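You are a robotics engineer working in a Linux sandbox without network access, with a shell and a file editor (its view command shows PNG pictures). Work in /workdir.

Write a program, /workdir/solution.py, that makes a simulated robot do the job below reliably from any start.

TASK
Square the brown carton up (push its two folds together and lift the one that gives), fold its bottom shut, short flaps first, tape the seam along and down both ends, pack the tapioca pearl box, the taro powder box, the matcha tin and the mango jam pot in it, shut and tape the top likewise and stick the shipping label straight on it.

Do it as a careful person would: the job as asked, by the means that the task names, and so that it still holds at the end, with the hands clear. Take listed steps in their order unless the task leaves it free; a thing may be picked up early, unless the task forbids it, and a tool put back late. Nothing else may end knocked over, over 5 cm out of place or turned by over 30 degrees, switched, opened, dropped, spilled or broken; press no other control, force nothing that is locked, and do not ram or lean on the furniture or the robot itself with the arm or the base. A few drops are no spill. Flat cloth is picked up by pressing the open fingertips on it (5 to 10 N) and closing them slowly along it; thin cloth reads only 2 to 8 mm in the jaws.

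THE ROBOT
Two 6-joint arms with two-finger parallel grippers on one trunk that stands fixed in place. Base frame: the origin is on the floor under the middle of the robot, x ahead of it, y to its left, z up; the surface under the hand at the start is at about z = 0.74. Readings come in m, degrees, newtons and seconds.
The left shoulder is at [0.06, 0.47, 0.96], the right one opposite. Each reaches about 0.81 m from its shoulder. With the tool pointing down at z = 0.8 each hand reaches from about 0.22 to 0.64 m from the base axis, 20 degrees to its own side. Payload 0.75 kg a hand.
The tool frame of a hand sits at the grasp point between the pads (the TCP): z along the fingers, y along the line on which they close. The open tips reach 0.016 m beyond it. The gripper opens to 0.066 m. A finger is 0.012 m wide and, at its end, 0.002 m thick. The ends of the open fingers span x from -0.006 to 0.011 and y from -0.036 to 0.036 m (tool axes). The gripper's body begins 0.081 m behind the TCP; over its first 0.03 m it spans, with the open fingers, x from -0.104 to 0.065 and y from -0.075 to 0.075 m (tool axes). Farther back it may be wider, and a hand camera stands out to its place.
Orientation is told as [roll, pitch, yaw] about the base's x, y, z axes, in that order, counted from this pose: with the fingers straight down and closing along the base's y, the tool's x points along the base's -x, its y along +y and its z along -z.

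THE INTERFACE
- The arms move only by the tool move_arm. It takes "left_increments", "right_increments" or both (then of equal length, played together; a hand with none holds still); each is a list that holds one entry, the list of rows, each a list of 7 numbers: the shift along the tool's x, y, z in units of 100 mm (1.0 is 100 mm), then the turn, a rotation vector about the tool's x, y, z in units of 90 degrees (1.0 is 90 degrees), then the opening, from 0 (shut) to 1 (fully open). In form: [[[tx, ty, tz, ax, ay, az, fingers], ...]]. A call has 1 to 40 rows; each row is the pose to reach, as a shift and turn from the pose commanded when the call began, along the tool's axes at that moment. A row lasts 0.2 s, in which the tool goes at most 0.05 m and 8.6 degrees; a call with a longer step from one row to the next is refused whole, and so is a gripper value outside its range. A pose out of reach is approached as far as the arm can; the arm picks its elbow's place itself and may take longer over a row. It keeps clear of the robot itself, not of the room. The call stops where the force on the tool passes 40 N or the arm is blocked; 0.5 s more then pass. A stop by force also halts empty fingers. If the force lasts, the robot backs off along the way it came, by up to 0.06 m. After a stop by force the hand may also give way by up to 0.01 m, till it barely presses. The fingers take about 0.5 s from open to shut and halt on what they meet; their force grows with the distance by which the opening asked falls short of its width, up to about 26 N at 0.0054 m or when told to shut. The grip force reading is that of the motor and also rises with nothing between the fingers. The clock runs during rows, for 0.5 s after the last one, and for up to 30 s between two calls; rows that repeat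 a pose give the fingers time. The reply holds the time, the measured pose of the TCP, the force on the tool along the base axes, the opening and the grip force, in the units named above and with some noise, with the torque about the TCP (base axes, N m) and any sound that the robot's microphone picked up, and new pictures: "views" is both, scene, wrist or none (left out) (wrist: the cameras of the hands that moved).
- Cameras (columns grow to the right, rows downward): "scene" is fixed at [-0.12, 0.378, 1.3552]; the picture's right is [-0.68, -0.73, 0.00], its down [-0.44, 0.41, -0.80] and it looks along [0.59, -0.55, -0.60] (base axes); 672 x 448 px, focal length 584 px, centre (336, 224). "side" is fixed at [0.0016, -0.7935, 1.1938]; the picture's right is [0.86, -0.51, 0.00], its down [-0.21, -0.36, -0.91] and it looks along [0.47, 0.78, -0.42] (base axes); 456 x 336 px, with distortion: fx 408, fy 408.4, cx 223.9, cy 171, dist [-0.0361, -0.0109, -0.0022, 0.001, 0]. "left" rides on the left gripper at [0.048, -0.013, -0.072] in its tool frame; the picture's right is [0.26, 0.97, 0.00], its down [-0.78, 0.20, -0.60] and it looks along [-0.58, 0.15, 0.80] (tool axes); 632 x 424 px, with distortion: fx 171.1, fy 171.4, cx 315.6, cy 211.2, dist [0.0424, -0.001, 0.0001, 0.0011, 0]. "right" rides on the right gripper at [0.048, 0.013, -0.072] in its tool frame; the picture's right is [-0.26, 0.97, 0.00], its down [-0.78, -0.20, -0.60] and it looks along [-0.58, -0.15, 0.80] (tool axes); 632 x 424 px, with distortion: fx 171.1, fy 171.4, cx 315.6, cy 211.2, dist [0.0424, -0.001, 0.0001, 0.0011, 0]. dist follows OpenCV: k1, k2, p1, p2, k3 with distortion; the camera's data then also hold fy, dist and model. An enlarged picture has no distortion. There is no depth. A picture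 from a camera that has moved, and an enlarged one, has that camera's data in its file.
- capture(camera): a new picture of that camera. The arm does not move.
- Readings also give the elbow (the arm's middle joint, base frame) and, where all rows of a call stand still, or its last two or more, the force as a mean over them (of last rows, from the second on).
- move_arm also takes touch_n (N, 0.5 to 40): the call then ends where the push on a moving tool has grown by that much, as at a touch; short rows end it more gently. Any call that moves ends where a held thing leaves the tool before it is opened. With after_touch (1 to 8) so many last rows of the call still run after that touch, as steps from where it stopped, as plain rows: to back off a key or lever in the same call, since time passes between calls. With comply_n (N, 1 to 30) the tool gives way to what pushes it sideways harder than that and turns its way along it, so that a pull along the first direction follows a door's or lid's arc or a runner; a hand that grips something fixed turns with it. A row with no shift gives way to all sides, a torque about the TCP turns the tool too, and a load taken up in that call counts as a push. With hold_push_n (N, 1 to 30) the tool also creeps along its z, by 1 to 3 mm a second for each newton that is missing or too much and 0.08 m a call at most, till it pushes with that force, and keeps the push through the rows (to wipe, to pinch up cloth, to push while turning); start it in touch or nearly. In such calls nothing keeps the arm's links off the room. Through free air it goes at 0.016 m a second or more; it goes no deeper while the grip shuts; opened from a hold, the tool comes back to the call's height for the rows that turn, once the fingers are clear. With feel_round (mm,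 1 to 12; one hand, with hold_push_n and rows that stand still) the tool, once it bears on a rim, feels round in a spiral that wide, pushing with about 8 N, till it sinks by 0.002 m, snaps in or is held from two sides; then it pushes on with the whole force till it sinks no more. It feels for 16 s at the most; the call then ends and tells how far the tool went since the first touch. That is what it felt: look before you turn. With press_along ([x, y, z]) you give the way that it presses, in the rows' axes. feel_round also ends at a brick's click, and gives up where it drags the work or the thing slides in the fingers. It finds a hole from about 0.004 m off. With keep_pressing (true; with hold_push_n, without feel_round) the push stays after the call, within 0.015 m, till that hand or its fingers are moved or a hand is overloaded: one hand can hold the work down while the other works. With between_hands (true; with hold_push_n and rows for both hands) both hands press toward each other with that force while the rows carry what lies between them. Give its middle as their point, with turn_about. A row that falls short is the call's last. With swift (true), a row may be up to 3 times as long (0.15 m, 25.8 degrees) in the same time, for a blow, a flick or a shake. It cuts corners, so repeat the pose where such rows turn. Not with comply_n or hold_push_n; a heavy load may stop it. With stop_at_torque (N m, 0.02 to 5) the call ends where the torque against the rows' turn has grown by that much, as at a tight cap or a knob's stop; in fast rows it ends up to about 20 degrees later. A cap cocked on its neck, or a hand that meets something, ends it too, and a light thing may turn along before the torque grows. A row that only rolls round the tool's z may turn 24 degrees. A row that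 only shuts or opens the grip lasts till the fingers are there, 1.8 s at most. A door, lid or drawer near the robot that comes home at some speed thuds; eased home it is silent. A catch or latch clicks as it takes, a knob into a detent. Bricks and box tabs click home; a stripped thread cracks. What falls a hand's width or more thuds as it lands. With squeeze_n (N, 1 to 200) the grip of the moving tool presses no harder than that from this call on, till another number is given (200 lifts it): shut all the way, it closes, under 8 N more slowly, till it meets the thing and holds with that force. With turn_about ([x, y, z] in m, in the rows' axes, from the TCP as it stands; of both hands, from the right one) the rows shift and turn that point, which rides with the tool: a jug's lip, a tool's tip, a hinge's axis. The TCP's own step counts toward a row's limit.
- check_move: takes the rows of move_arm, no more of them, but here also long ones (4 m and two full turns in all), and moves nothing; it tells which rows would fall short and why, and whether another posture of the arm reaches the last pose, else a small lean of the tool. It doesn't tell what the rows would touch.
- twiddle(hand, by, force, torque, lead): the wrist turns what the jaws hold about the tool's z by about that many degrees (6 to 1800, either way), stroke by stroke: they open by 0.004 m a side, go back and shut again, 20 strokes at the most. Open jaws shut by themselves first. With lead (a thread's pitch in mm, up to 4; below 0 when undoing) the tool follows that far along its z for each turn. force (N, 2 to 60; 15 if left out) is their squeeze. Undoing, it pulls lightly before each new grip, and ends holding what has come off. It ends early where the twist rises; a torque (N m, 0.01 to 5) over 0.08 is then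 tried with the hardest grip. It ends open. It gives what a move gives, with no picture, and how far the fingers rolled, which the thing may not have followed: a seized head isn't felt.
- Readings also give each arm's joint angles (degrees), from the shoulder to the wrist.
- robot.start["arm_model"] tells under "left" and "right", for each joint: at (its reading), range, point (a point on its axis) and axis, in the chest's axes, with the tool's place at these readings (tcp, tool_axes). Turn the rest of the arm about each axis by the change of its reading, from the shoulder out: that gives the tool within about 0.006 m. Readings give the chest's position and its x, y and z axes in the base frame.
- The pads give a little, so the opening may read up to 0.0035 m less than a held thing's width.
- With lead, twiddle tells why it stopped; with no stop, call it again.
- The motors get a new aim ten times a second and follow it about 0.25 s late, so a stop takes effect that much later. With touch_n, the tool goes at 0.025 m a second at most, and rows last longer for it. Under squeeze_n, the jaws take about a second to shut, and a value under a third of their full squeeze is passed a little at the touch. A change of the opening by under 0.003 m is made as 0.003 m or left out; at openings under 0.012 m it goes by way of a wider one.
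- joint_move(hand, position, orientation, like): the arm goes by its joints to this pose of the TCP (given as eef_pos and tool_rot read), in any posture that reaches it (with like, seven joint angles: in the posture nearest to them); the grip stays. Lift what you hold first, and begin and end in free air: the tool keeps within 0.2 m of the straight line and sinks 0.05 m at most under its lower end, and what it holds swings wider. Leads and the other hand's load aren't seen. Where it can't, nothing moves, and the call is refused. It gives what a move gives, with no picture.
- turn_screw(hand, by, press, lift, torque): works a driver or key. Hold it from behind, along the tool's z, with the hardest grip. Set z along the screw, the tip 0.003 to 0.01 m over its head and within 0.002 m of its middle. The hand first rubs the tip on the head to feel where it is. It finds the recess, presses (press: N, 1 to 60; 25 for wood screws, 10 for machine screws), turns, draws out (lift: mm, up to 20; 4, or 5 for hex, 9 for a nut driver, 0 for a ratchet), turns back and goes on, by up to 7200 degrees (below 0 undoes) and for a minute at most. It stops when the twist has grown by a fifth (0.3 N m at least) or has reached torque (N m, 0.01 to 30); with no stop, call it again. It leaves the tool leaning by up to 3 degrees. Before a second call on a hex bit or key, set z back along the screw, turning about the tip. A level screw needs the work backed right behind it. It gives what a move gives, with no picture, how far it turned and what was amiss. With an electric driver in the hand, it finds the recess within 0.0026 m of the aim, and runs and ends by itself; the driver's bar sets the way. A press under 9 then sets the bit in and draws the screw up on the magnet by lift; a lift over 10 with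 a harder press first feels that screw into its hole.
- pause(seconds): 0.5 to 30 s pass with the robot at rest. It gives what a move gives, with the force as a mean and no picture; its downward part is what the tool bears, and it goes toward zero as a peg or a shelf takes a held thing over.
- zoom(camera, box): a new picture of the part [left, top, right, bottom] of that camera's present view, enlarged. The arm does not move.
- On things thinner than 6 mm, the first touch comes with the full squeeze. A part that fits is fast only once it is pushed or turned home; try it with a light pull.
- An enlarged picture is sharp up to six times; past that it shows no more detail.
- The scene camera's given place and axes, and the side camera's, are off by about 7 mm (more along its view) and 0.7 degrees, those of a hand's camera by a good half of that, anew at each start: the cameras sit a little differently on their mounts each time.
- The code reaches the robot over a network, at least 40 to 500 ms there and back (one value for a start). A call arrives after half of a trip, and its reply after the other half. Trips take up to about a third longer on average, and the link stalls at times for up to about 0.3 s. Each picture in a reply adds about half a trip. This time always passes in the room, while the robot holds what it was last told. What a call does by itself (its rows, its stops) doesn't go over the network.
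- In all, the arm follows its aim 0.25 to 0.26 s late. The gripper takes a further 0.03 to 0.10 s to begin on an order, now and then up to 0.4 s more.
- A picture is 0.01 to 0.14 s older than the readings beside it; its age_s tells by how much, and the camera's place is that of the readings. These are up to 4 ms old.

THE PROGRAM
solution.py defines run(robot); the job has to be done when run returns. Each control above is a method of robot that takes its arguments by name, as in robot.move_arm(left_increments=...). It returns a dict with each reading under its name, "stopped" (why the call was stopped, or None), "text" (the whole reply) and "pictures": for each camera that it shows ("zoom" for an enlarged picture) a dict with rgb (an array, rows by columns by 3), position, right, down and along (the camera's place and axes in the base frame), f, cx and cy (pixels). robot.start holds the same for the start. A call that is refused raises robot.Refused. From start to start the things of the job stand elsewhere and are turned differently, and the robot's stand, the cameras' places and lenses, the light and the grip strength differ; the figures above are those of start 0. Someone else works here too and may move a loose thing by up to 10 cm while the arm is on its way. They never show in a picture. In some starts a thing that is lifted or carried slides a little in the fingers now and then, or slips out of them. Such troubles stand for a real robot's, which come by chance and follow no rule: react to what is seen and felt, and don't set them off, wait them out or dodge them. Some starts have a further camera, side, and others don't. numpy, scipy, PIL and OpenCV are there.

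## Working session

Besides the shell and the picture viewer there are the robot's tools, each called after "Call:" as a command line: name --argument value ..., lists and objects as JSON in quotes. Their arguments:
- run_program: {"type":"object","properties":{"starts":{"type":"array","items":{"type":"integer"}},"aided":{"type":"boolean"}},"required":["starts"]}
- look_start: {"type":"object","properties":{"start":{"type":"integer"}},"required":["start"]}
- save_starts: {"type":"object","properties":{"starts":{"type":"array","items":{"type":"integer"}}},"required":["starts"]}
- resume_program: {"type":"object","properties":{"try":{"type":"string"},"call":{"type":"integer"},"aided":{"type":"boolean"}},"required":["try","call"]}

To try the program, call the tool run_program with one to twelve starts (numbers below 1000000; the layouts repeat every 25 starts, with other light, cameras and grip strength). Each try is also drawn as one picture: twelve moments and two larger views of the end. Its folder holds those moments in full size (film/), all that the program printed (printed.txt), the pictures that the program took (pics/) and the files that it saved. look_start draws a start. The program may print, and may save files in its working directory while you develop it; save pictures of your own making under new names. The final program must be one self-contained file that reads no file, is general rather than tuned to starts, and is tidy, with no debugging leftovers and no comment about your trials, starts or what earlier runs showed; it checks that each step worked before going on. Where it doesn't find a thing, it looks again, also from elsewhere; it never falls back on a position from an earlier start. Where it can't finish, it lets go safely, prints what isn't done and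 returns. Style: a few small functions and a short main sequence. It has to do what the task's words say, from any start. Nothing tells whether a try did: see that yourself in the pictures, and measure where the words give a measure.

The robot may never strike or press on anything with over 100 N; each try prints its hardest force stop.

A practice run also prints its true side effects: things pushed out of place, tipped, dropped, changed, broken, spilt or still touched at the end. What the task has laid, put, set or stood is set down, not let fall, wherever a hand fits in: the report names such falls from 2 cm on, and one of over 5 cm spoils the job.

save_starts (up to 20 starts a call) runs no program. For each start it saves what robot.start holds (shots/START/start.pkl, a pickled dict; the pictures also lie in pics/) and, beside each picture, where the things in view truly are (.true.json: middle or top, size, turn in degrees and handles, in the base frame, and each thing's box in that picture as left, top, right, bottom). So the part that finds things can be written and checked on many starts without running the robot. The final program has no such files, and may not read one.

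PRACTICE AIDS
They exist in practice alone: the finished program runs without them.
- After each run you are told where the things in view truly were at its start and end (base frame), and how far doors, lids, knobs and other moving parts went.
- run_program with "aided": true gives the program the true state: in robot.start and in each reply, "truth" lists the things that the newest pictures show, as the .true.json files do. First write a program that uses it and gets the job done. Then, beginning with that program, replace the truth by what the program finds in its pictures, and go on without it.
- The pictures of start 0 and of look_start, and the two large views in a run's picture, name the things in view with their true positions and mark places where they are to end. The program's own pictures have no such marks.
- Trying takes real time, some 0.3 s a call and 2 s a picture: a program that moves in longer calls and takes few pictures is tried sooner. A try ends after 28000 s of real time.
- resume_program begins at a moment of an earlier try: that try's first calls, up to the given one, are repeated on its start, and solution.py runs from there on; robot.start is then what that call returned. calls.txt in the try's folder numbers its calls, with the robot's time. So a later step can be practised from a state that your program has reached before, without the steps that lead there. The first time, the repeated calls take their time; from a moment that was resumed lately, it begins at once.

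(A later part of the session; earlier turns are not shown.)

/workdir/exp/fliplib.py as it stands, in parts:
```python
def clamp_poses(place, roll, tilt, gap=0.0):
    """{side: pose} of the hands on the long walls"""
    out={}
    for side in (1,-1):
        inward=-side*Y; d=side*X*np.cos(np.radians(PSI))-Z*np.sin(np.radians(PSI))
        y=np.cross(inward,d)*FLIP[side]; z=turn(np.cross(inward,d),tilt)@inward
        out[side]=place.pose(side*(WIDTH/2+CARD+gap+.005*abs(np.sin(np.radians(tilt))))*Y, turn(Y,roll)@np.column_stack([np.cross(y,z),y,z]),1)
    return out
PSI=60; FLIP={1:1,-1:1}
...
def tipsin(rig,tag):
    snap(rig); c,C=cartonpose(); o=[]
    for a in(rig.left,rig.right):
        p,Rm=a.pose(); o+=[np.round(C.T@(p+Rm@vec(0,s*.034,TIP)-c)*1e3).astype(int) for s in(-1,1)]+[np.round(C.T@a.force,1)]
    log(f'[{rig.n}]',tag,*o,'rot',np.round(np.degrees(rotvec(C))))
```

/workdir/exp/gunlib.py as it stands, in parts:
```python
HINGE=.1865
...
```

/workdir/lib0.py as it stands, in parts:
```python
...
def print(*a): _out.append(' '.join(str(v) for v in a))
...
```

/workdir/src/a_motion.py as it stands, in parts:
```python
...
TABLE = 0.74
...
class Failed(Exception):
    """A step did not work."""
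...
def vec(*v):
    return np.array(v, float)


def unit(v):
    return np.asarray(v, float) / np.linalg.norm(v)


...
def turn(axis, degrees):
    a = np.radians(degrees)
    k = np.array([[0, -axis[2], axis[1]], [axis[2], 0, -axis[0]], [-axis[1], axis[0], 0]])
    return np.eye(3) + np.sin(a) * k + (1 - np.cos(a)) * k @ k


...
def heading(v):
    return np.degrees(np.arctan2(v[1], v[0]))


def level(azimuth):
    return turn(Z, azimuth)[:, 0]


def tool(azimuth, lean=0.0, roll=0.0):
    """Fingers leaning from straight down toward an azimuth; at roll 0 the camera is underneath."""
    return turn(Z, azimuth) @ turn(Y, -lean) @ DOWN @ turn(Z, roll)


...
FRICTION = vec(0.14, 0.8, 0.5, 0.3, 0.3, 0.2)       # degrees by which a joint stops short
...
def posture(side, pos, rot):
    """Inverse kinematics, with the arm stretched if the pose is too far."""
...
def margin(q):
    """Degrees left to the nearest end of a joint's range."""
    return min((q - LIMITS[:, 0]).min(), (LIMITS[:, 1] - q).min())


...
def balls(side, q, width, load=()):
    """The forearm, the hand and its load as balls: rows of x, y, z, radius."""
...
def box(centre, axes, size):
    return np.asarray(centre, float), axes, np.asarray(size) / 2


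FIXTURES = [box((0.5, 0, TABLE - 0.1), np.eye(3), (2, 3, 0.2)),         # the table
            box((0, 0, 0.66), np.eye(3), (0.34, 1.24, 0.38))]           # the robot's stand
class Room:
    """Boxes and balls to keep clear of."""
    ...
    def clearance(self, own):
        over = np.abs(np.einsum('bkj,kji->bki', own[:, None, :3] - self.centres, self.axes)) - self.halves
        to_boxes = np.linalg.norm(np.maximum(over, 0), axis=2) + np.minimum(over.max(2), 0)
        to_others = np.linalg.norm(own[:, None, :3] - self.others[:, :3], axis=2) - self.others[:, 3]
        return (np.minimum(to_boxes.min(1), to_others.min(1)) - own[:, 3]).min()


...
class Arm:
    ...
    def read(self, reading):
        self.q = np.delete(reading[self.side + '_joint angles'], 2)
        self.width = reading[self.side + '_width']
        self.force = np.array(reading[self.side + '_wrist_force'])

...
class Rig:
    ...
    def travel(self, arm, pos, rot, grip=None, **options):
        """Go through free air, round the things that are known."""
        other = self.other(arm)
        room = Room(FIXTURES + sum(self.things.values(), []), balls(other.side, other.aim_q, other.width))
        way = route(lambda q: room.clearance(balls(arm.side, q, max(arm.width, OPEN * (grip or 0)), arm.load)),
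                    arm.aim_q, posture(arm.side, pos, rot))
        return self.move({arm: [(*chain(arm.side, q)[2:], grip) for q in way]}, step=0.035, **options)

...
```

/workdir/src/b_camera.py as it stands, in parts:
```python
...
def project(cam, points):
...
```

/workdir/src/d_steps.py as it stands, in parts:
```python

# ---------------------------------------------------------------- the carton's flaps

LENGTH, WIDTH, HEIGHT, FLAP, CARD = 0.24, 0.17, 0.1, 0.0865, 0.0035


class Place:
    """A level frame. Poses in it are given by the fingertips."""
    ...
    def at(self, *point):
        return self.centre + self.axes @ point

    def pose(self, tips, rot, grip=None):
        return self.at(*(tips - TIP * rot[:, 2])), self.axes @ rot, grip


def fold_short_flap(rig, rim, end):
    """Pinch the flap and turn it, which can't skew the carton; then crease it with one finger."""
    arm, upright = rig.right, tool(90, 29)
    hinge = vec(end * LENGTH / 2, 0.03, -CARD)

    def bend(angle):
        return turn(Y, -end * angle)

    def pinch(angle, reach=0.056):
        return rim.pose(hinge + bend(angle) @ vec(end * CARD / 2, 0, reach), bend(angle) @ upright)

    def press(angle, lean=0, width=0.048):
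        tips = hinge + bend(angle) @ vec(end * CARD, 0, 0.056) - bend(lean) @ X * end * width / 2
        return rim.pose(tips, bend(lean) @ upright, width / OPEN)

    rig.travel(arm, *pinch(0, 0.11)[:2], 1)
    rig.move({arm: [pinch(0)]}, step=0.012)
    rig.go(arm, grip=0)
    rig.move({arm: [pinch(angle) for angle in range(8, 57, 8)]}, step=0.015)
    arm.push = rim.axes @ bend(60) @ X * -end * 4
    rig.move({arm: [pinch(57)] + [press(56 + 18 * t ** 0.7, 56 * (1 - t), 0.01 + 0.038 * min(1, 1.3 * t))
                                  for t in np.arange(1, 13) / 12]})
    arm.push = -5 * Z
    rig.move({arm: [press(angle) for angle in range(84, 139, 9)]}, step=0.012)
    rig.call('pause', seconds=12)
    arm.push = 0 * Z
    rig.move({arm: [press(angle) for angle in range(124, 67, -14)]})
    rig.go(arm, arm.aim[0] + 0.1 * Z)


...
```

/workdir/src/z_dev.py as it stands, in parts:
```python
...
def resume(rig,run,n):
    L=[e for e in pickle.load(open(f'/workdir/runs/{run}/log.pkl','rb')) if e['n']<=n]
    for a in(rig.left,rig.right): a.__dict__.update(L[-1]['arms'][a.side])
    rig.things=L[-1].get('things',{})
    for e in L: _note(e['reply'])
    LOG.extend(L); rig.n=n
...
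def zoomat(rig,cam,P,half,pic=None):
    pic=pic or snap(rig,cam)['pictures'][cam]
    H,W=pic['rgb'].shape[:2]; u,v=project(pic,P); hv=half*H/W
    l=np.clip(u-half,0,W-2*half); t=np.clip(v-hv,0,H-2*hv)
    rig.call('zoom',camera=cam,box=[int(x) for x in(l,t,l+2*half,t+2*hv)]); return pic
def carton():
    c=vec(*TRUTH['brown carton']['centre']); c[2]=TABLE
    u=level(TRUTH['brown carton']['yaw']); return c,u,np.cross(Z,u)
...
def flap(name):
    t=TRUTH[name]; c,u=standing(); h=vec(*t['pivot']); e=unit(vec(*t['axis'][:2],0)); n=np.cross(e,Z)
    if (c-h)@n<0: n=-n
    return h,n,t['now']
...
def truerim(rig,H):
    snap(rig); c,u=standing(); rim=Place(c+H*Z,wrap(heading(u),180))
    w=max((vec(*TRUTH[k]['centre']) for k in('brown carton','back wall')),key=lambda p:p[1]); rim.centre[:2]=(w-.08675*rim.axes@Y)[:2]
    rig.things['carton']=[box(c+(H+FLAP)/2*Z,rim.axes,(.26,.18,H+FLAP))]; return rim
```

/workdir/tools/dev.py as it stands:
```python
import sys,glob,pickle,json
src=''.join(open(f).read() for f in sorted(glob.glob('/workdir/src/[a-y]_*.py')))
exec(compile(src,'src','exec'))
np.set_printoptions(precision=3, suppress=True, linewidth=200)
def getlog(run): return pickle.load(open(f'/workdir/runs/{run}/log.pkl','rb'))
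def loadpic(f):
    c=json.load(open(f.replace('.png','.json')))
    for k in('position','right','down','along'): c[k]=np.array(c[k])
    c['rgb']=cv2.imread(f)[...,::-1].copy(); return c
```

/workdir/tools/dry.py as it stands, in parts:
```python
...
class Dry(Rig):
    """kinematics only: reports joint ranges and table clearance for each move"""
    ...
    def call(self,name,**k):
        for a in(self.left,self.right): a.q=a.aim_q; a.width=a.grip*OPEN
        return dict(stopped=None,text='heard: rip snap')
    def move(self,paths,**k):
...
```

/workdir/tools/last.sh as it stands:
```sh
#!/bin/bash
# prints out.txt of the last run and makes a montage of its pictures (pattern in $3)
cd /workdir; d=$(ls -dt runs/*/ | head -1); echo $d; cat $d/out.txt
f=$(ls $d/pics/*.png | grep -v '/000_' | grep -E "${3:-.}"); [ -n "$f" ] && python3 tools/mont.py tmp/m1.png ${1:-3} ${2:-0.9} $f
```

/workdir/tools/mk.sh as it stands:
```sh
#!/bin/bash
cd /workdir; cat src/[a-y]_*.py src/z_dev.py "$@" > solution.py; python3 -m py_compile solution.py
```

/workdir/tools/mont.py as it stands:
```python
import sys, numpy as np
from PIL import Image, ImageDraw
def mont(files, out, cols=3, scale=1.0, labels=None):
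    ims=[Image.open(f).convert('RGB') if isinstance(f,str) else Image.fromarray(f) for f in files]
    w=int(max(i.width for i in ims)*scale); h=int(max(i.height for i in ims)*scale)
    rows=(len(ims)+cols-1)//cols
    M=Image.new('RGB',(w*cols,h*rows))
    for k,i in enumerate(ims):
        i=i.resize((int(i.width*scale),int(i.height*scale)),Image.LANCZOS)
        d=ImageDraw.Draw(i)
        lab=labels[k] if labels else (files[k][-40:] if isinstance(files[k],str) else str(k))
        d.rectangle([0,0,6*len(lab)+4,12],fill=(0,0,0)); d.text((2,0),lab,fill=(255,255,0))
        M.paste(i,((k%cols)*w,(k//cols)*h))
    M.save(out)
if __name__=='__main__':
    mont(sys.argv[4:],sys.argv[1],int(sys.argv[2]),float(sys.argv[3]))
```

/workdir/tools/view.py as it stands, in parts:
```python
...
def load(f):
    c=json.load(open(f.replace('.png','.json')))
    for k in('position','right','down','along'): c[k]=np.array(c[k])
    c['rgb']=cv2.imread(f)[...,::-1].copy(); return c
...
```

View /workdir/tmp/m1.png

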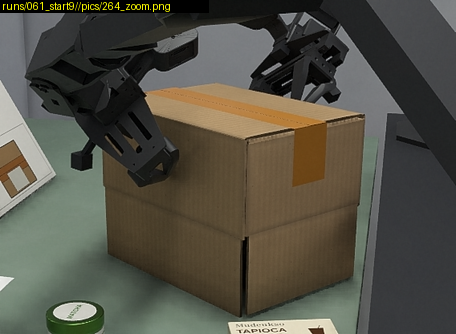

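```bash
cd /workdir && cat > exp/e28.py <<'E'
def main(rig):
    global PSI
    resume(rig,'060_start9',212); L,R=rig.left,rig.right
    L.push=R.push=0*Z; rig.move({a:[(a.aim[0]+s*.06*Y+.03*Z,None,None)] for a,s in((L,1),(R,-1))})
    arms={1:L,-1:R}; PSI=90
    def go(place,roll,tilt,gap=0,force=10,**k):
        P=clamp_poses(place,roll,tilt,gap)
        for s in arms: arms[s].push=place.axes@Y*-s*force
        rig.move({arms[s]:[P[s]] for s in arms},**k)
    for tilt in(0,12,24):
        rim=truerim(rig,HINGE+CARD); rig.things['carton']=[box(rim.at(0,0,-.095),rim.axes,(.247,.177,.19))]
        a=Place(rim.at(0,0,-.05),rim.yaw)
        for s in arms: rig.travel(arms[s],*clamp_poses(a,0,tilt,.02)[s])
        go(a,0,tilt,0,0,step=.008); go(a,0,tilt); tipsin(rig,f'clamp{tilt}')
        b=Place(a.at(.025,0,0),a.yaw); go(b,0,tilt,step=.005); tipsin(rig,'a+25')
        go(Place(a.at(.025,0,.03),a.yaw),0,tilt,step=.005); tipsin(rig,'z+30')
        rig.call('pause',seconds=5); tipsin(rig,'5s')
        go(b,0,tilt); go(b,0,tilt,.02,0)
    zoomat(rig,'side',a.centre,110)
E
tools/mk.sh exp/gunlib.py exp/fliplib.py exp/e28.py
```

```text
(no output)
```

Call:
resume_program --try "060_start9" --call 212 --aided true

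```text
start 9: the program ran to its end; ended at 531 s after 45 calls; force stops 0; side effects: none; picture: runs/062_start9/film.png
truly, at the start (base frame, m): brown carton middle [0.39, -0.105, 0.742], turned -90.0 degrees; tapioca pearl box middle [0.25, 0.088, 0.76], turned -162.0 degrees; brown carton inside top [0.345, -0.105, 0.828], turned -90.0 degrees; taro powder box middle [0.399, 0.269, 0.758], turned 6.0 degrees; matcha tin middle [0.445, 0.09, 0.76], turned -90.0 degrees; mango jam pot middle [0.379, 0.181, 0.76], turned -120.0 degrees; shipping label middle [0.555, 0.14, 0.815], turned -90.0 degrees; brown carton left bottom flap middle [0.3, -0.07, 0.749], turned to 0.0 degrees (shut 90.0, open 0.0); brown carton front bottom flap middle [0.296, -0.105, 0.742], turned to 0.0 degrees (shut 90.0, open 0.0); brown carton left wall middle [0.39, -0.07, 0.749], turned to 2.0 degrees (shut 90.0, open 0.0); label feeder middle [0.581, 0.14, 0.777], turned -90.0 degrees; brown carton back bottom flap middle [0.296, -0.275, 0.752], turned to 0.0 degrees (shut 90.0, open 0.0); brown carton left top flap middle [0.48, -0.07, 0.749], turned to 0.0 degrees (shut 90.0, open 0.0); brown carton back wall middle [0.39, -0.275, 0.752], turned to 178.0 degrees (shut 90.0, open 0.0); brown carton front top flap middle [0.484, -0.105, 0.742], turned to 0.0 degrees (shut 90.0, open 0.0); brown carton right bottom flap middle [0.3, -0.31, 0.745], turned to -0.0 degrees (shut 90.0, open 0.0)
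truly, at the end (base frame, m): brown carton middle [0.356, -0.059, 0.876], turned -174.0 degrees; tapioca pearl box middle [0.25, 0.088, 0.76], turned -162.0 degrees; brown carton inside top [0.365, -0.145, 0.921], turned -174.0 degrees; taro powder box middle [0.399, 0.269, 0.758], turned 6.0 degrees; matcha tin middle [0.445, 0.09, 0.76], turned -90.0 degrees; mango jam pot middle [0.379, 0.181, 0.76], turned -120.0 degrees; shipping label middle [0.555, 0.14, 0.815], turned -90.0 degrees; brown carton back wall middle [0.375, -0.231, 0.876], turned to 90.3 degrees (shut 90.0, open 0.0); brown carton front bottom flap middle [0.361, -0.101, 0.927], turned to 90.1 degrees (shut 90.0, open 0.0); brown carton back bottom flap middle [0.37, -0.188, 0.927], turned to 89.6 degrees (shut 90.0, open 0.0); brown carton back top flap middle [0.374, -0.231, 0.783], turned to 1.0 degrees (shut 90.0, open 0.0); brown carton front top flap middle [0.356, -0.059, 0.783], turned to 0.4 degrees (shut 90.0, open 0.0); brown carton left bottom flap middle [0.443, -0.136, 0.923], turned to 89.8 degrees (shut 90.0, open 0.0); brown carton left wall middle [0.486, -0.131, 0.876], turned to 89.7 degrees (shut 90.0, open 0.0); brown carton right bottom flap middle [0.287, -0.154, 0.923], turned to 89.8 degrees (shut 90.0, open 0.0); brown carton left top flap middle [0.486, -0.132, 0.787], turned to 0.8 degrees (shut 90.0, open 0.0)
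truly, parts that move: brown carton left bottom flap turns from 90 (shut) to 0 (open) degrees: 0 at the start, 0 to 90 on the way, 89.8 at the end; brown carton front bottom flap turns from 90 (shut) to 0 (open) degrees: 0 at the start, 0 to 90.3 on the way, 90.1 at the end; brown carton left wall turns from 90 (shut) to 0 (open) degrees: 2 at the start, 2 to 89.8 on the way, 89.7 at the end; brown carton back bottom flap turns from 90 (shut) to 0 (open) degrees: 0 at the start, 0 to 90 on the way, 89.6 at the end; brown carton left top flap turns from 90 (shut) to 0 (open) degrees: 0 at the start, 0 to 1 on the way, 0.8 at the end; brown carton back wall turns from 90 (shut) to 0 (open) degrees: 178 at the start, 90.2 to 178 on the way, 90.3 at the end; brown carton front top flap turns from 90 (shut) to 0 (open) degrees: 0 at the start, 0 to 1.5 on the way, 0.4 at the end; brown carton right bottom flap turns from 90 (shut) to 0 (open) degrees: -0 at the start, -0 to 90 on the way, 89.8 at the end
```

```bash
cd /workdir && tools/last.sh 1 1 zoom | cut -c1-220 | head -24
```

```text
runs/062_start9/
[219] clamp0 [-33  89   3] [35 90  3] [-0.9 14.   2.1] [ 33 -88   1] [-35 -88   2] [  0.4 -12.4   1.2] rot [0. 0. 6.]
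[221] a+25 [-34  89   4] [34 90  4] [-2.1 12.8  3. ] [ 32 -87   0] [-36 -87   1] [ -3.6 -12.1   2.1] rot [-1. -0.  6.]
[223] z+30 [-33  89   4] [35 89  4] [ 1.7  5.9 -4. ] [ 32 -88   0] [-36 -88   1] [ 2.1 -9.4 -5. ] rot [-1. -1.  6.]
[225] 5s [-33  90   3] [35 90  3] [ 2.9  6.4 -3.4] [ 32 -87   0] [-36 -87   1] [  2.6 -10.4  -4.2] rot [-1. -0.  6.]
[233] clamp12 [-33  90   2] [35 90  2] [-0.9 11.   1.2] [ 32 -88   3] [-36 -88   3] [ 3.2 -8.7 -4.6] rot [0. 0. 6.]
[235] a+25 [-33  90   4] [35 90  4] [-2.  12.2  0.9] [ 32 -88   4] [-36 -88   4] [-5.3 -8.8  4.6] rot [0. 0. 6.]
[237] z+30 [-34  90   3] [34 90  3] [ 2.9  5.9 -3.9] [ 33 -87   4] [-35 -88   4] [ 4.  -8.8 -3.9] rot [ 0. -0.  6.]
[239] 5s [-33  90   3] [35 90  3] [ 2.7  5.8 -4.1] [ 32 -88   3] [-36 -88   3] [ 2.6 -8.8 -4.1] rot [-0. -0.  6.]
[247] clamp24 [-37  90   4] [31 91  4] [-2.2 12.   0.6] [ 32 -88   4] [-36 -88   4] [ 3.5 -8.3 -3.1] rot [0. 0. 6.]
[249] a+25 [-13  90   5] [55 90  5] [-3.5 12.9  1.5] [ 57 -88   5] [-11 -89   5] [-3.9 -9.7  1.3] rot [0. 0. 6.]
[251] z+30 [-12  90  34] [56 90 34] [ 1.1  8.1 -2.3] [ 56 -88  35] [-12 -89  36] [-0.7 -8.6 -3.5] rot [0. 0. 6.]
[253] 5s [-9 90 38] [59 91 38] [ 1.9  9.1 -2.8] [ 57 -88  37] [-11 -88  37] [  1.5 -10.8  -2.6] rot [0. 0. 6.]
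```

```bash
cd /workdir
cat > tmp/g1.py <<'E'
exec(open('/workdir/tools/dev.py').read())
ALL=pickle.load(open('tmp/layouts.pkl','rb'))
def ground(cam,uv,z):
    uv=np.atleast_2d(uv).astype(float)
    if 'dist' in cam:
        K=np.array([[cam['f'],0,cam['cx']],[0,cam.get('fy',cam['f']),cam['cy']],[0,0,1]]); n=cv2.undistortPoints(uv[:,None],K,np.array(cam['dist']))[:,0]
    else: n=(uv-[cam['cx'],cam['cy']])/cam['f']
    d=cam['along']+n[:,:1]*cam['right']+n[:,1:]*cam['down']; return cam['position']+d*((z-cam['position'][2])/d[:,2:])
def dist(p,c,u): return (np.array(p[:2])-c[:2])@u[:2]
for s in range(25):
    T=ALL[s]; c=vec(*T['brown carton']['centre']); u=level(T['brown carton']['yaw']); v=np.cross(Z,u); out=[]
    for k in(s,s+25):
      for cn in('scene','side','right'):
        f=f'shots/{k}/pics/000_{cn}.png'
        if not glob.glob(f): continue
        cam=loadpic(f); r=cam['rgb'].astype(float); m=((r[...,0]>2.1*r[...,1])&(r[...,0]>70)&(r[...,1]<1.4*r[...,2])).astype(np.uint8)
        n,lab,st,ce=cv2.connectedComponentsWithStats(m)
        for i in range(1,n):
            p=ground(cam,ce[i],.79)[0]
            if st[i,4]>150 and p[1]<-.3 and len(out)<2: out.append((cn[:2],p[:2].round(2).tolist(),int(dist(p,c,u)*1e3-290)))
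    gaps={}
    for n,t in T.items():
        if 'size' in t and 'centre' in t and 'carton' not in n and n!='leaflet':
            a=level(t['yaw']); b=np.cross(Z,a); rnd='tin' in n or 'pot' in n
            P=[vec(*t['centre'])+i*a*t['size'][0]/2+j*b*t['size'][1]/2 for i in(-1,1) for j in(-1,1)] if not rnd else [vec(*t['centre'])+.027*u]
            if min(abs((p-c)@v) for p in P)<.16: key='feed' if 'label' in n else 'good'; gaps[key]=min(gaps.get(key,999),int(min(-.12-(p-c)@u for p in P)*1e3))
    print(s,c[:2],T['brown carton']['yaw'],gaps,out,T.get('leaflet',{}).get('centre'))
E
python3 tmp/g1.py
```

```text
0 [ 0.405 -0.149] -87.0 {'good': 59} [('sc', [0.48, -0.52], 87), ('sc', [0.34, -0.54], 93)] None
1 [ 0.435 -0.125] -62.0 {'good': 72} [('sc', [0.55, -0.46], 62), ('si', [0.41, -0.51], 35)] None
2 [ 0.365 -0.142] -70.0 {'good': 11} [('sc', [0.34, -0.56], 89), ('si', [0.36, -0.5], 42)] None
3 [ 0.44  -0.105] -90.0 {'good': 52, 'feed': 64} [('sc', [0.5, -0.52], 121), ('sc', [0.42, -0.56], 164)] None
4 [ 0.39  -0.155] -90.0 {'good': -22, 'feed': 64} [('sc', [0.44, -0.54], 93), ('si', [0.32, -0.49], 47)] None
5 [ 0.414 -0.086] -77.0 {'good': 43, 'feed': 66} [('sc', [0.46, -0.46], 86), ('si', [0.47, -0.46], 85)] None
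6 [ 0.424 -0.096] -90.0 {'good': 54} [('sc', [0.52, -0.44], 50), ('sc', [0.44, -0.49], 103)] None
7 [ 0.391 -0.183] -71.0 {'good': 20} [('sc', [0.34, -0.68], 158), ('sc', [0.44, -0.62], 134)] None
8 [ 0.518 -0.234] -94.0 {'good': 36, 'feed': 123} [('sc', [0.47, -0.62], 97), ('ri', [0.34, -0.66], 146)] None
9 [ 0.39  -0.105] -90.0 {'good': 33, 'feed': 64} [('sc', [0.45, -0.49], 93), ('si', [0.32, -0.48], 81)] None
10 [ 0.466 -0.115] -90.0 {'good': 28, 'feed': 136} [('sc', [0.52, -0.48], 73), ('ri', [0.38, -0.55], 142)] None
11 [ 0.351 -0.109] -81.0 {'good': 3} [('sc', [0.46, -0.56], 169), ('sc', [0.38, -0.58], 183)] None
12 [ 0.44  -0.205] -90.0 {'good': 45, 'feed': 86} [('sc', [0.5, -0.6], 104), ('si', [0.37, -0.56], 64)] None
13 [ 0.467 -0.066] -79.0 {'good': 37, 'feed': -6} [('si', [0.32, -0.48], 85), ('ri', [0.31, -0.48], 86)] None
14 [ 0.34  -0.072] -79.0 {'good': 13} [('si', [0.47, -0.4], 55), ('si', [0.37, -0.5], 132)] None
15 [ 0.43  -0.181] -73.0 {'good': 58, 'feed': 25} [('sc', [0.56, -0.53], 80), ('si', [0.47, -0.56], 83)] None
16 [ 0.44  -0.105] -90.0 {'good': 23, 'feed': 87} [('sc', [0.36, -0.5], 101), ('ri', [0.38, -0.53], 133)] None
17 [ 0.505 -0.151] -87.0 {'good': 60, 'feed': 98} [('sc', [0.41, -0.56], 116), ('ri', [0.4, -0.6], 149)] None
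18 [ 0.483 -0.193] -65.0 {'good': 50, 'feed': 2} [('sc', [0.45, -0.59], 55), ('si', [0.45, -0.54], 14)] None
19 [ 0.44  -0.105] -90.0 {'good': 4, 'feed': 87} [('sc', [0.5, -0.51], 116), ('si', [0.36, -0.49], 95)] None
20 [ 0.423 -0.142] -60.0 {'good': 114} [('sc', [0.47, -0.51], 52), ('si', [0.35, -0.51], -7)] None
21 [ 0.44  -0.055] -90.0 {'good': 27, 'feed': 86} [('sc', [0.51, -0.44], 95), ('si', [0.37, -0.45], 106)] None
22 [ 0.396 -0.146] -96.0 {'good': 17, 'feed': 6} [('si', [0.32, -0.5], 68), ('ri', [0.34, -0.53], 96)] None
23 [ 0.417 -0.135] -77.0 {'good': 43} [('sc', [0.47, -0.47], 50), ('sc', [0.32, -0.47], 15)] None
24 [ 0.44  -0.205] -90.0 {'good': 21, 'feed': 86} [('sc', [0.49, -0.58], 81), ('si', [0.38, -0.59], 94)] None
```

```bash
cd /workdir
cat > tmp/d2.py <<'E'
exec(open('/workdir/tools/dry.py').read())
def hands(place,roll,a0,z0,skews,spin,gap=0):
    out=[]
    for side,skew in zip((1,-1),skews):
        rot=turn(Z,side*skew)@turn(Y,spin)@np.column_stack([X,-side*Z*-1*-1,-side*Y]) 
        z=turn(Z,side*skew)@(-side*Y); x=turn(Z,side*skew)@X; rot=turn(Y,spin)@np.column_stack([x,np.cross(z,x),z])
        out.append(place.pose(turn(Y,roll)@vec(a0,side*(.0885+gap),z0),turn(Y,roll)@rot,1))
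    return out
far=np.array([[9,9,9,0.]])
for c,yaw in(((.35,-.15),-35),((.35,-.15),-38),((.36,-.15),-30),((.34,-.16),-35),((.36,-.14),-35)):
  for a0 in(-.02,0,.02):
   for skews in((12,-12),(12,0)):
    o=[]
    for gap in(0,.02):
      H=hands(Place((*c,TABLE+.14),yaw),0,a0,0,skews,0,gap)
      for name,h in zip(('left','right'),H):
        q=posture(name,*h[:2]); o.append((round(margin(q)),round(1e3*Room(FIXTURES,far).clearance(balls(name,q,.066)))))
        if gap==0: o.append(q.round().astype(int).tolist())
    print(c,yaw,a0,skews,*o)
E
python3 tmp/d2.py
```

```text
(0.35, -0.15) -35 -0.02 (12, -12) (10, 59) [40, 60, 67, 100, 77, 142] (19, -2) [24, 35, 159, 136, 100, 81] (10, 59) (17, -5)
(0.35, -0.15) -35 -0.02 (12, 0) (10, 59) [40, 60, 67, 100, 77, 142] (11, -10) [40, 37, 162, 164, 109, 85] (10, 59) (12, -10)
(0.35, -0.15) -35 0 (12, -12) (6, 59) [39, 64, 58, 99, 76, 147] (21, -2) [18, 34, 157, 130, 97, 82] (7, 59) (19, -2)
(0.35, -0.15) -35 0 (12, 0) (6, 59) [39, 64, 58, 99, 76, 147] (17, -9) [32, 36, 161, 155, 106, 83] (7, 59) (14, -10)
(0.35, -0.15) -35 0.02 (12, -12) (1, 59) [39, 69, 48, 97, 76, 153] (24, 4) [12, 33, 154, 125, 94, 84] (2, 59) (21, -1)
(0.35, -0.15) -35 0.02 (12, 0) (1, 59) [39, 69, 48, 97, 76, 153] (18, -3) [24, 35, 160, 148, 103, 82] (2, 59) (15, -8)
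(0.35, -0.15) -38 -0.02 (12, -12) (7, 59) [39, 63, 60, 97, 79, 146] (18, -6) [29, 36, 160, 144, 103, 81] (7, 59) (15, -10)
(0.35, -0.15) -38 -0.02 (12, 0) (7, 59) [39, 63, 60, 97, 79, 146] (1, -10) [47, 37, 163, 174, 110, 88] (7, 59) (2, -10)
(0.35, -0.15) -38 0 (12, -12) (3, 59) [39, 67, 50, 96, 78, 152] (20, -2) [22, 35, 158, 137, 100, 81] (3, 59) (17, -5)
(0.35, -0.15) -38 0 (12, 0) (3, 59) [39, 67, 50, 96, 78, 152] (10, -10) [38, 37, 162, 165, 108, 85] (3, 59) (12, -10)
(0.35, -0.15) -38 0.02 (12, -12) (-4, 59) [39, 74, 37, 95, 78, 159] (22, 0) [16, 34, 156, 131, 97, 82] (-4, 59) (19, -2)
(0.35, -0.15) -38 0.02 (12, 0) (-4, 59) [39, 74, 37, 95, 78, 159] (17, -9) [30, 36, 161, 157, 106, 83] (-4, 59) (14, -10)
(0.36, -0.15) -30 -0.02 (12, -12) (13, 59) [40, 57, 74, 105, 74, 138] (24, 0) [16, 33, 154, 123, 94, 84] (14, 59) (22, -2)
(0.36, -0.15) -30 -0.02 (12, 0) (13, 59) [40, 57, 74, 105, 74, 138] (19, -4) [27, 35, 159, 146, 102, 82] (14, 59) (16, -8)
(0.36, -0.15) -30 0 (12, -12) (10, 59) [39, 60, 66, 103, 73, 142] (27, 9) [11, 33, 151, 119, 92, 87] (10, 59) (25, 3)
(0.36, -0.15) -30 0 (12, 0) (10, 59) [39, 60, 66, 103, 73, 142] (21, 0) [21, 34, 157, 140, 99, 83] (10, 59) (18, -2)
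(0.36, -0.15) -30 0.02 (12, -12) (6, 59) [39, 64, 57, 101, 72, 147] (30, 22) [8, 33, 148, 116, 90, 89] (6, 59) (28, 14)
(0.36, -0.15) -30 0.02 (12, 0) (6, 59) [39, 64, 57, 101, 72, 147] (23, 10) [16, 34, 155, 135, 96, 84] (6, 59) (21, 3)
(0.34, -0.16) -35 -0.02 (12, -12) (10, 59) [41, 60, 67, 101, 76, 142] (17, -5) [21, 36, 161, 133, 102, 78] (11, 59) (15, -9)
(0.34, -0.16) -35 -0.02 (12, 0) (10, 59) [41, 60, 67, 101, 76, 142] (12, -10) [39, 39, 165, 163, 113, 83] (11, 59) (7, -10)
(0.34, -0.16) -35 0 (12, -12) (7, 59) [41, 63, 59, 100, 75, 146] (19, -2) [15, 35, 159, 127, 98, 79] (7, 59) (17, -2)
(0.34, -0.16) -35 0 (12, 0) (7, 59) [41, 63, 59, 100, 75, 146] (14, -10) [30, 38, 164, 153, 110, 80] (7, 59) (12, -10)
(0.34, -0.16) -35 0.02 (12, -12) (2, 59) [41, 68, 49, 98, 74, 152] (22, 0) [10, 34, 156, 122, 96, 81] (2, 59) (19, -2)
(0.34, -0.16) -35 0.02 (12, 0) (2, 59) [41, 68, 49, 98, 74, 152] (16, -8) [22, 37, 162, 146, 106, 80] (2, 59) (13, -10)
(0.36, -0.14) -35 -0.02 (12, -12) (10, 59) [38, 60, 66, 99, 78, 143] (22, -2) [25, 34, 156, 138, 98, 83] (10, 59) (19, -2)
(0.36, -0.14) -35 -0.02 (12, 0) (10, 59) [38, 60, 66, 99, 78, 143] (10, -10) [40, 36, 160, 165, 105, 86] (10, 59) (13, -10)
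(0.36, -0.14) -35 0 (12, -12) (6, 59) [38, 64, 58, 98, 77, 148] (24, 1) [20, 33, 154, 132, 95, 84] (6, 59) (21, -2)
(0.36, -0.14) -35 0 (12, 0) (6, 59) [38, 64, 58, 98, 77, 148] (18, -6) [33, 35, 159, 157, 103, 85] (6, 59) (16, -10)
(0.36, -0.14) -35 0.02 (12, -12) (1, 59) [38, 69, 47, 97, 77, 153] (26, 10) [15, 33, 152, 128, 93, 86] (1, 59) (23, 3)
(0.36, -0.14) -35 0.02 (12, 0) (1, 59) [38, 69, 47, 97, 77, 153] (21, 2) [26, 34, 157, 151, 100, 84] (1, 59) (18, -4)
```

```bash
cd /workdir && cat > tmp/g2.py <<'E'
exec(open('/workdir/tools/dev.py').read())
import os
ims=[]
for s in map(int,sys.argv[1:]):
  for cn in('scene',):
    cam=loadpic(f'shots/{s}/pics/000_{cn}.png')
    xs=np.arange(.1,.9,.0023); ys=np.arange(.42,-.8,-.0023); G=np.stack([*np.meshgrid(xs,ys),np.full((len(ys),len(xs)),.745)],-1)
    uv=project(cam,G).astype(np.float32); im=cv2.remap(cam['rgb'],uv[...,0],uv[...,1],cv2.INTER_LINEAR)[...,::-1].copy()
    for x in(.2,.3,.6,.7): i=int((x-.1)/.0023); im[::4,i]=255
    cv2.putText(im,str(s),(5,20),0,.7,(255,255,255),2); ims.append(im)
cv2.imwrite('tmp/m1.png',np.vstack([np.hstack(ims[i:i+4]) for i in range(0,len(ims),4)]))
E
python3 tmp/g2.py 14 11 2 22 4 20 23 8
```

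```text
(no output)
```

View /workdir/tmp/m1.png

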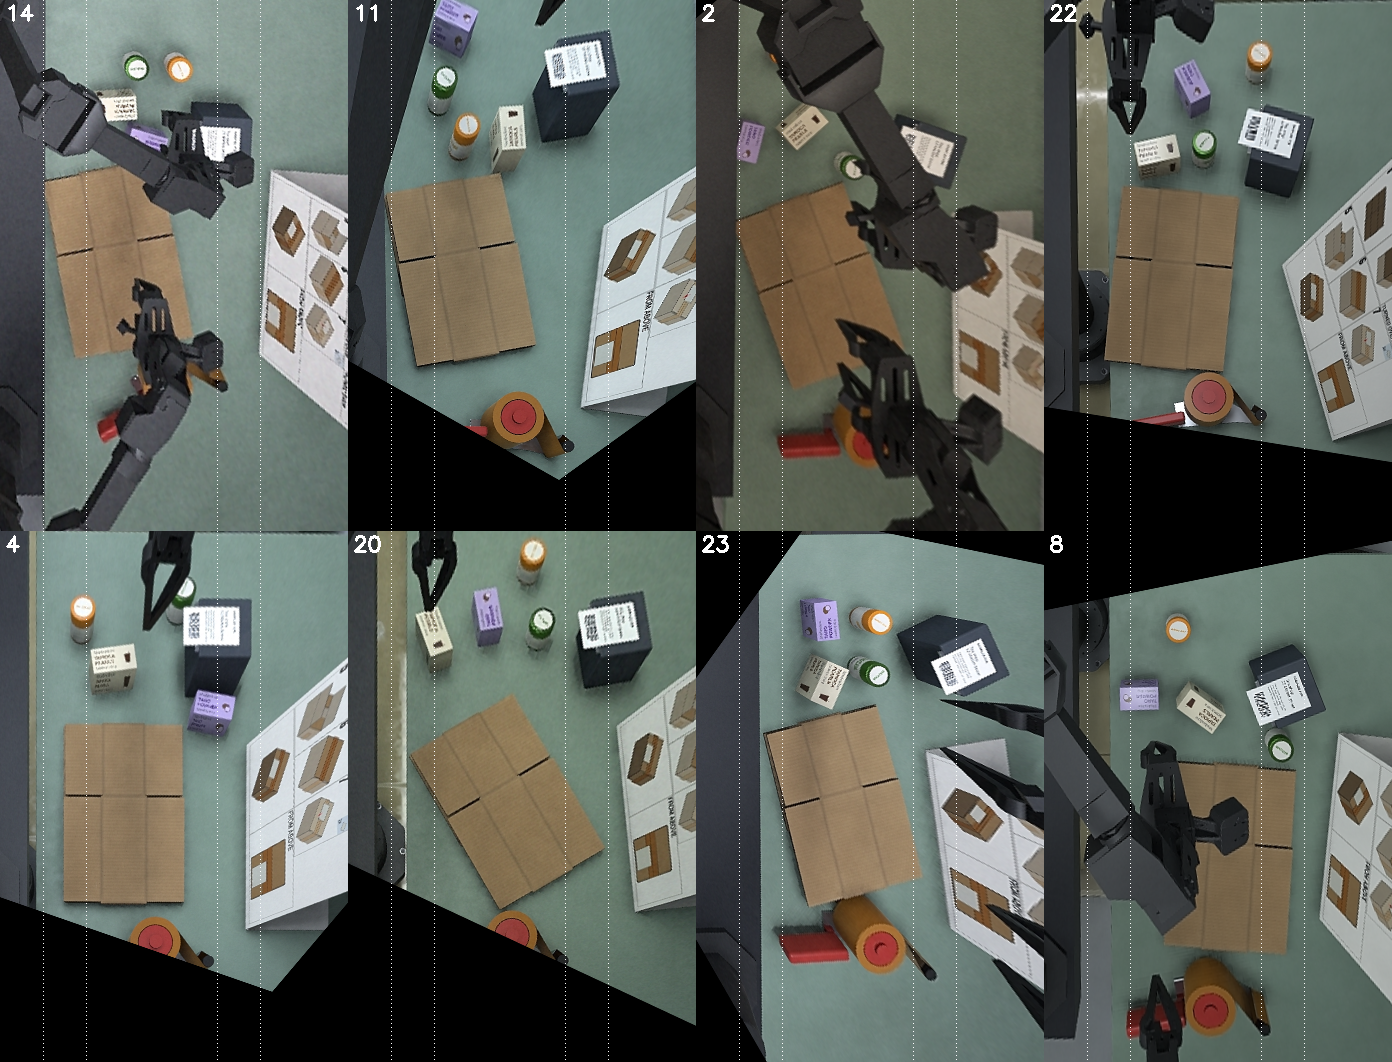

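```bash
cd /workdir && git init -q 2>/dev/null; printf 'runs\nshots\ntmp\n__pycache__\n' > .gitignore; git add -A >/dev/null 2>&1; git commit -qm wip 2>&1 | tail -1
python3 - <<'E'
s=open('src/d_steps.py').read()
i=s.index('LENGTH, WIDTH'); j=s.index('def fold_short_flap(')
head=s[i:j]
open('src/e_flaps.py','w').write("\n\n# ---------------------------------------------------------------- the carton's flaps\n\n"+s[j:])
open('src/c_model.py','w').write("\n\n# ---------------------------------------------------------------- the things\n\n"+head.rstrip()+"\n\n\nWORK = Place((0.35, -0.15, TABLE), -35)         # where both hands reach all of the carton\n")
E
rm src/d_steps.py
cat > src/d_square.py <<'E'


# ---------------------------------------------------------------- squaring and turning the carton

def pin_pose(flat, along, inward=0.0, height=0.007):
    """The left fingertips on the narrow ledge that the lowest flap shows. A flat carton's x points away."""
    return flat.pose(vec(inward - HEIGHT / 2 - FLAP + 0.002, along, height), tool(-25, 46, 110), 0)


def fold_pose(flat, across, angle=0, gap=0.001, height=0.003):
    """The right fingertips at the right fold, which has risen by this angle."""
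    reach = WIDTH - 0.02 * np.clip((angle - 15) / 30, 0, 1)
    a = np.radians(angle)
    return flat.pose(vec(across, -LENGTH / 2 - WIDTH * np.cos(a) - gap, height + reach * np.sin(a)), tool(90, 15), 1)


def open_sleeve(rig, flat, along, across):
    """The left hand keeps the left fold in place; the right one pushes the other toward it and lifts it."""
    left, right = rig.left, rig.right
    rig.travel(right, *fold_pose(flat, across, gap=0.012, height=0.1))
    rig.travel(left, *pin_pose(flat, along, height=0.07))
    rig.move({left: [pin_pose(flat, along, -0.005)]}, step=0.01)
    rig.move({left: [pin_pose(flat, along, 0.004)]}, step=0.002)
    left.push = -18 * Z
    rig.move({left: [pin_pose(flat, along, 0.004, 0.005)]})
    rig.move({right: [fold_pose(flat, across, gap=0.012)]}, step=0.012)
    rig.move({right: [fold_pose(flat, across)]}, step=0.004)
    for angle in (0, 10, 20, 30, 45, 60, 75, 90, 105):
        right.push = flat.axes @ Y * 11 * np.clip((65 - angle) / 40, 0, 1)
        rig.move({right: [fold_pose(flat, across, angle)]}, step=0.008)
    rig.call('pause', seconds=15)
    rig.move({right: [fold_pose(flat, across, angle) for angle in range(95, 44, -10)]
              + [fold_pose(flat, across, 45, 0.02, 0.05)]}, step=0.012)
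    left.push = 0 * Z
    rig.move({left: [pin_pose(flat, along, height=0.015), pin_pose(flat, along, -0.01, 0.12)]})


def stand_up(rig, lying, edge, depth, goal):
    """Pinch the upper flap of a lying carton and stand the carton up with that flap on top.

    edge: where to take the flap; depth: from there to the carton's far end; goal: that point's place at the
    end, with x pointing out of the carton.
    """
    arm, rot, bite = rig.right, tool(22, 90, -90), 0.04
    rig.travel(arm, *lying.pose(edge - 0.03 * rot[:, 2], rot, 1))
    rig.move({arm: [lying.pose(edge + bite * X, rot)]}, step=0.012)
    rig.go(arm, grip=0)
    if not 0.0012 < arm.width < 0.008:
        raise Failed('the flap is not in the fingers')
    depth -= bite
    path = []
    for angle in range(0, 91, 10):
        s, c = np.sin(np.radians(angle)), np.cos(np.radians(angle))
        tips = lying.at(*(edge + bite * X))
        tips += (vec(0.25 + edge[2], goal.centre[1], 0) - tips) * (1 - c)
        tips[2] = TABLE + depth * s + edge[2] * c + 0.02 + 0.04 * s
        path.append(Place(tips, lying.yaw).pose(0 * Z, turn(Y, angle) @ rot))
    for t in np.arange(1, 7) / 6:
        place = Place(tips + (goal.at(0, 0, depth + 0.06) - tips) * t, lying.yaw + (goal.yaw - lying.yaw) * t)
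        path.append(place.pose(0 * Z, turn(Y, 90) @ rot))
    rig.move({arm: path}, step=0.015)
    rig.go(arm, arm.aim[0] - 0.06 * Z, step=0.01)


def overbend(rig, rim, angle):
    """The walls spring back: with a long flap in each hand, bend them well past square, in the air."""
    left, right = rig.left, rig.right

    def slant(angle):
        return level(angle) * (WIDTH + CARD) / 2

    def pinch(height):
        return rim.pose(slant(angle) + vec(-0.07, 0, height), tool(0, 40), 1)

    rig.travel(left, *pinch(FLAP + 0.03))
    rig.move({left: [pinch(FLAP - 0.035)]}, step=0.012)
    rig.go(left, grip=0)
    if not 0.0012 < left.width < 0.008:
        raise Failed('the flap is not in the fingers')
    held = {left: left.aim[0], right: right.aim[0]}

    def bend(angles, height):
        rig.move({arm: [(held[arm] + side * rim.axes @ (slant(a) - slant(angle)) + height * Z, None, None)
                        for a in angles] for arm, side in ((left, 1), (right, -1))}, step=0.012)

    bend([angle], 0.06)
    bend(np.linspace(angle, 148, 10), 0.06)
    rig.call('pause', seconds=15)
    bend(np.linspace(148, 89, 8), 0.06)
    bend([89], 0)
    rig.move({arm: [(None, None, 0.6)] for arm in held})
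    rig.move({arm: [(arm.aim[0] + 0.07 * Z, None, None)] for arm in held})


def clamp(rig, middle, tilt, force=0, gap=0.0, roll=0, go=True):
    """Both hands on the long walls. Tilted fingertips reach further, but slide on the card."""
    poses = {}
    for arm, side in ((rig.left, 1), (rig.right, -1)):
        rot = turn(Y, roll + 30 * -side) @ tool(-90 * side, 90 - tilt)
        out = WIDTH / 2 + CARD + gap + 0.005 * np.sin(np.radians(tilt))
        poses[arm] = middle.pose(side * out * Y, rot, 1)
        arm.push = middle.axes @ Y * -side * force
    if go:
        rig.move({arm: [pose] for arm, pose in poses.items()}, step=0.012)
    return poses


def shove(rig, start, goal, tilt=42):
    """Slide the carton over the table between both hands, which end at this tilt and stay on it."""
    for arm, pose in clamp(rig, start, 42, gap=0.025, go=False).items():
        rig.travel(arm, *pose)
    clamp(rig, start, 42)
    for t in np.linspace(0, 1, 6):
        place = Place(start.centre + (goal.centre - start.centre) * t, start.yaw + (goal.yaw - start.yaw) * t)
        clamp(rig, place, 42 + (tilt - 42) * t * t, force=8)


def tip_over(rig, rim):
    """Lay the carton, which stands bottom up, on its far end. Gives its place."""
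    start = Place(rim.at(-0.01, 0, -0.05), rim.yaw)
    middle = Place((0.37, -0.17, start.centre[2]), -5)
    shove(rig, start, middle, tilt=4)
    for roll in range(0, 91, 15):
        a = np.radians(roll)
        height = 0.14 * np.cos(a) + 0.1335 * np.sin(a)
        place = Place(middle.at(0.03 * roll / 90, 0, height - 0.14 + 0.02), middle.yaw)
        clamp(rig, place, 4, force=10, roll=roll)
    place = Place(place.at(0, 0, -0.021), place.yaw)
    for force, gap in ((10, 0), (0, 0), (0, 0.03)):
        clamp(rig, place, 4, force, gap, roll=90)
    return place
E
cat > tmp/d2.py <<'E'
exec(open('/workdir/tools/dry.py').read())
def frame(z,y):
    z=unit(z); y=unit(y-z*(y@z)); return np.column_stack([np.cross(y,z),y,z])
F=frame(vec(.68,-.2,-.7),X)
for az in(-16,-25,-35):
  for lean in(45,50):
    z=tool(az,lean)[:,2]; F=frame(z,X); d=tool(az,lean).T@F; print(az,lean,heading(d[:,0]))
exec(open('/workdir/exp/fliplib.py').read())
rig=Dry(2); a=Place((.35,-.15,.88),-35); P=clamp_poses(a,0,42); Q=clamp(rig,a,42,go=False)
print(P[1][1]-Q[rig.left][1],P[-1][1]-Q[rig.right][1])
rig.things['carton']=[box(a.at(0,0,-.045),a.axes,(.247,.177,.19))]
tip_over(rig,Place((.35,-.15,.93),-35))
E
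python3 tmp/d2.py
```

```text
bash: line 195: git: command not found
-16 45 67.92650036495785
-16 50 65.95851087010297
-25 45 56.59680126575802
-25 50 54.04114433687997
-35 45 45.280885607561046
-35 50 42.5518026951467
[[ 0. -0.  0.]
 [-0. -0.  0.]
 [ 0.  0.  0.]] [[ 0.  0. -0.]
 [ 0. -0.  0.]
 [ 0.  0.  0.]]
shove:433 l margin 27 table 139 other 88 step 7 [  40    5   74    0   50 -135] [42 43 87 65 89 40]
shove:433 r margin 18 table 47 other 233 step 5 [   9  -10   66    0   46 -104] [ 67  17 160  93  97  60]
clamp:426 l margin 27 table 139 other 183 step 1 [  42   43   73   65   48 -135] [  45   43   74   65   50 -133]
clamp:426 r margin 24 table 54 other 183 step 1 [  17   -4  150   93   44 -104] [  22   -1  154   96   46 -103]
clamp:426 l margin 27 table 139 other 183 step 0 [  45   43   73   65   48 -133] [  45   43   73   65   48 -133]
clamp:426 r margin 28 table 65 other 183 step 0 [  22   -1  150   96   44 -103] [  22   -1  150   96   44 -103]
clamp:426 l margin 27 table 136 other 183 step 3 [  45   41   73   65   42 -135] [  46   43   78   70   48 -133]
clamp:426 r margin 28 table 65 other 183 step 4 [  16   -1  145   87   44 -103] [  22    3  150   96   50 -103]
clamp:426 l margin 29 table 129 other 183 step 5 [  46   40   78   70   40 -141] [  46   41   83   80   42 -135]
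clamp:426 r margin 33 table 83 other 183 step 4 [  10    3  142   84   50 -109] [  16    8  145   87   57 -103]
clamp:426 l margin 22 table 117 other 183 step 5 [  46   40   83   80   40 -153] [  46   40   87   95   41 -141]
clamp:426 r margin 36 table 98 other 183 step 3 [   6    8  139   84   57 -117] [  10   14  142   85   65 -109]
clamp:426 l margin 10 table 101 other 183 step 4 [  46   40   87   95   41 -165] [  46   43   89  110   48 -153]
clamp:426 r margin 39 table 101 other 183 step 3 [   2   14  136   85   65 -126] [   6   22  139   88   74 -117]
clamp:426 l margin 1 table 80 other 181 step 3 [  46   43   88  110   48 -174] [  46   49   89  122   60 -165]
clamp:426 r margin 38 table 80 other 181 step 2 [  -1   22  132   88   74 -134] [   2   32  136   91   86 -126]
clamp:426 l margin 1 table 80 other 181 step 1 [  46   46   88  121   59 -174] [  46   49   89  122   60 -172]
clamp:426 r margin 38 table 80 other 181 step 2 [  -1   28  132   91   86 -134] [  -1   32  133   91   86 -131]
clamp:426 l margin 3 table 100 other 181 step 3 [  45   43   87  116   57 -172] [  46   46   89  121   59 -152]
clamp:426 r margin 39 table 100 other 181 step 4 [  -1   23  132   90   86 -131] [  -1   28  133   91   87 -110]
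clamp:426 l margin 23 table 126 other 181 step 3 [  44   42   85  113   57 -152] [  45   43   87  116   57 -132]
clamp:426 r margin 38 table 130 other 181 step 3 [  -1   21  131   90   87 -110] [ -1  23 132  90  88 -91]
clamp:426 l margin 28 table 142 other 181 step 3 [  44   42   83  111   57 -132] [  44   42   85  113   58 -115]
clamp:426 r margin 37 table 136 other 181 step 3 [ -1  21 129  90  88 -91] [ -1  21 131  90  89 -75]
clamp:426 l margin 26 table 146 other 181 step 3 [  43   42   81  110   58 -115] [  44   44   83  111   59 -100]
clamp:426 r margin 36 table 125 other 181 step 2 [ -1  21 128  90  89 -75] [ -1  24 129  90  90 -62]
clamp:426 l margin 22 table 125 other 181 step 2 [  42   44   78  110   59 -100] [ 43  48  81 110  61 -86]
clamp:426 r margin 35 table 104 other 181 step 2 [ -1  24 126  90  90 -62] [ -1  29 128  90  91 -50]
clamp:426 l margin 16 table 83 other 181 step 2 [ 42  48  75 110  61 -86] [ 42  54  78 111  63 -73]
clamp:426 r margin 34 table 75 other 181 step 2 [ -1  29 124  90  91 -50] [ -1  36 126  91  92 -40]
clamp:426 l margin 14 table 62 other 181 step 1 [ 42  54  74 111  63 -75] [ 42  56  75 112  64 -73]
clamp:426 r margin 30 table 54 other 181 step 2 [ -1  36 123  91  92 -43] [ -1  40 124  91  92 -40]
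clamp:426 l margin 14 table 62 other 181 step 0 [ 42  56  74 112  64 -75] [ 42  56  74 112  64 -75]
clamp:426 r margin 30 table 54 other 181 step 0 [ -1  40 123  91  92 -43] [ -1  40 123  91  92 -43]
clamp:426 l margin 14 table 62 other 240 step 2 [ 39  54  74 111  64 -78] [ 42  56  80 112  67 -75]
clamp:426 r margin 30 table 54 other 240 step 2 [ -6  40 123  86  92 -43] [ -1  40 123  91  93 -43]
```

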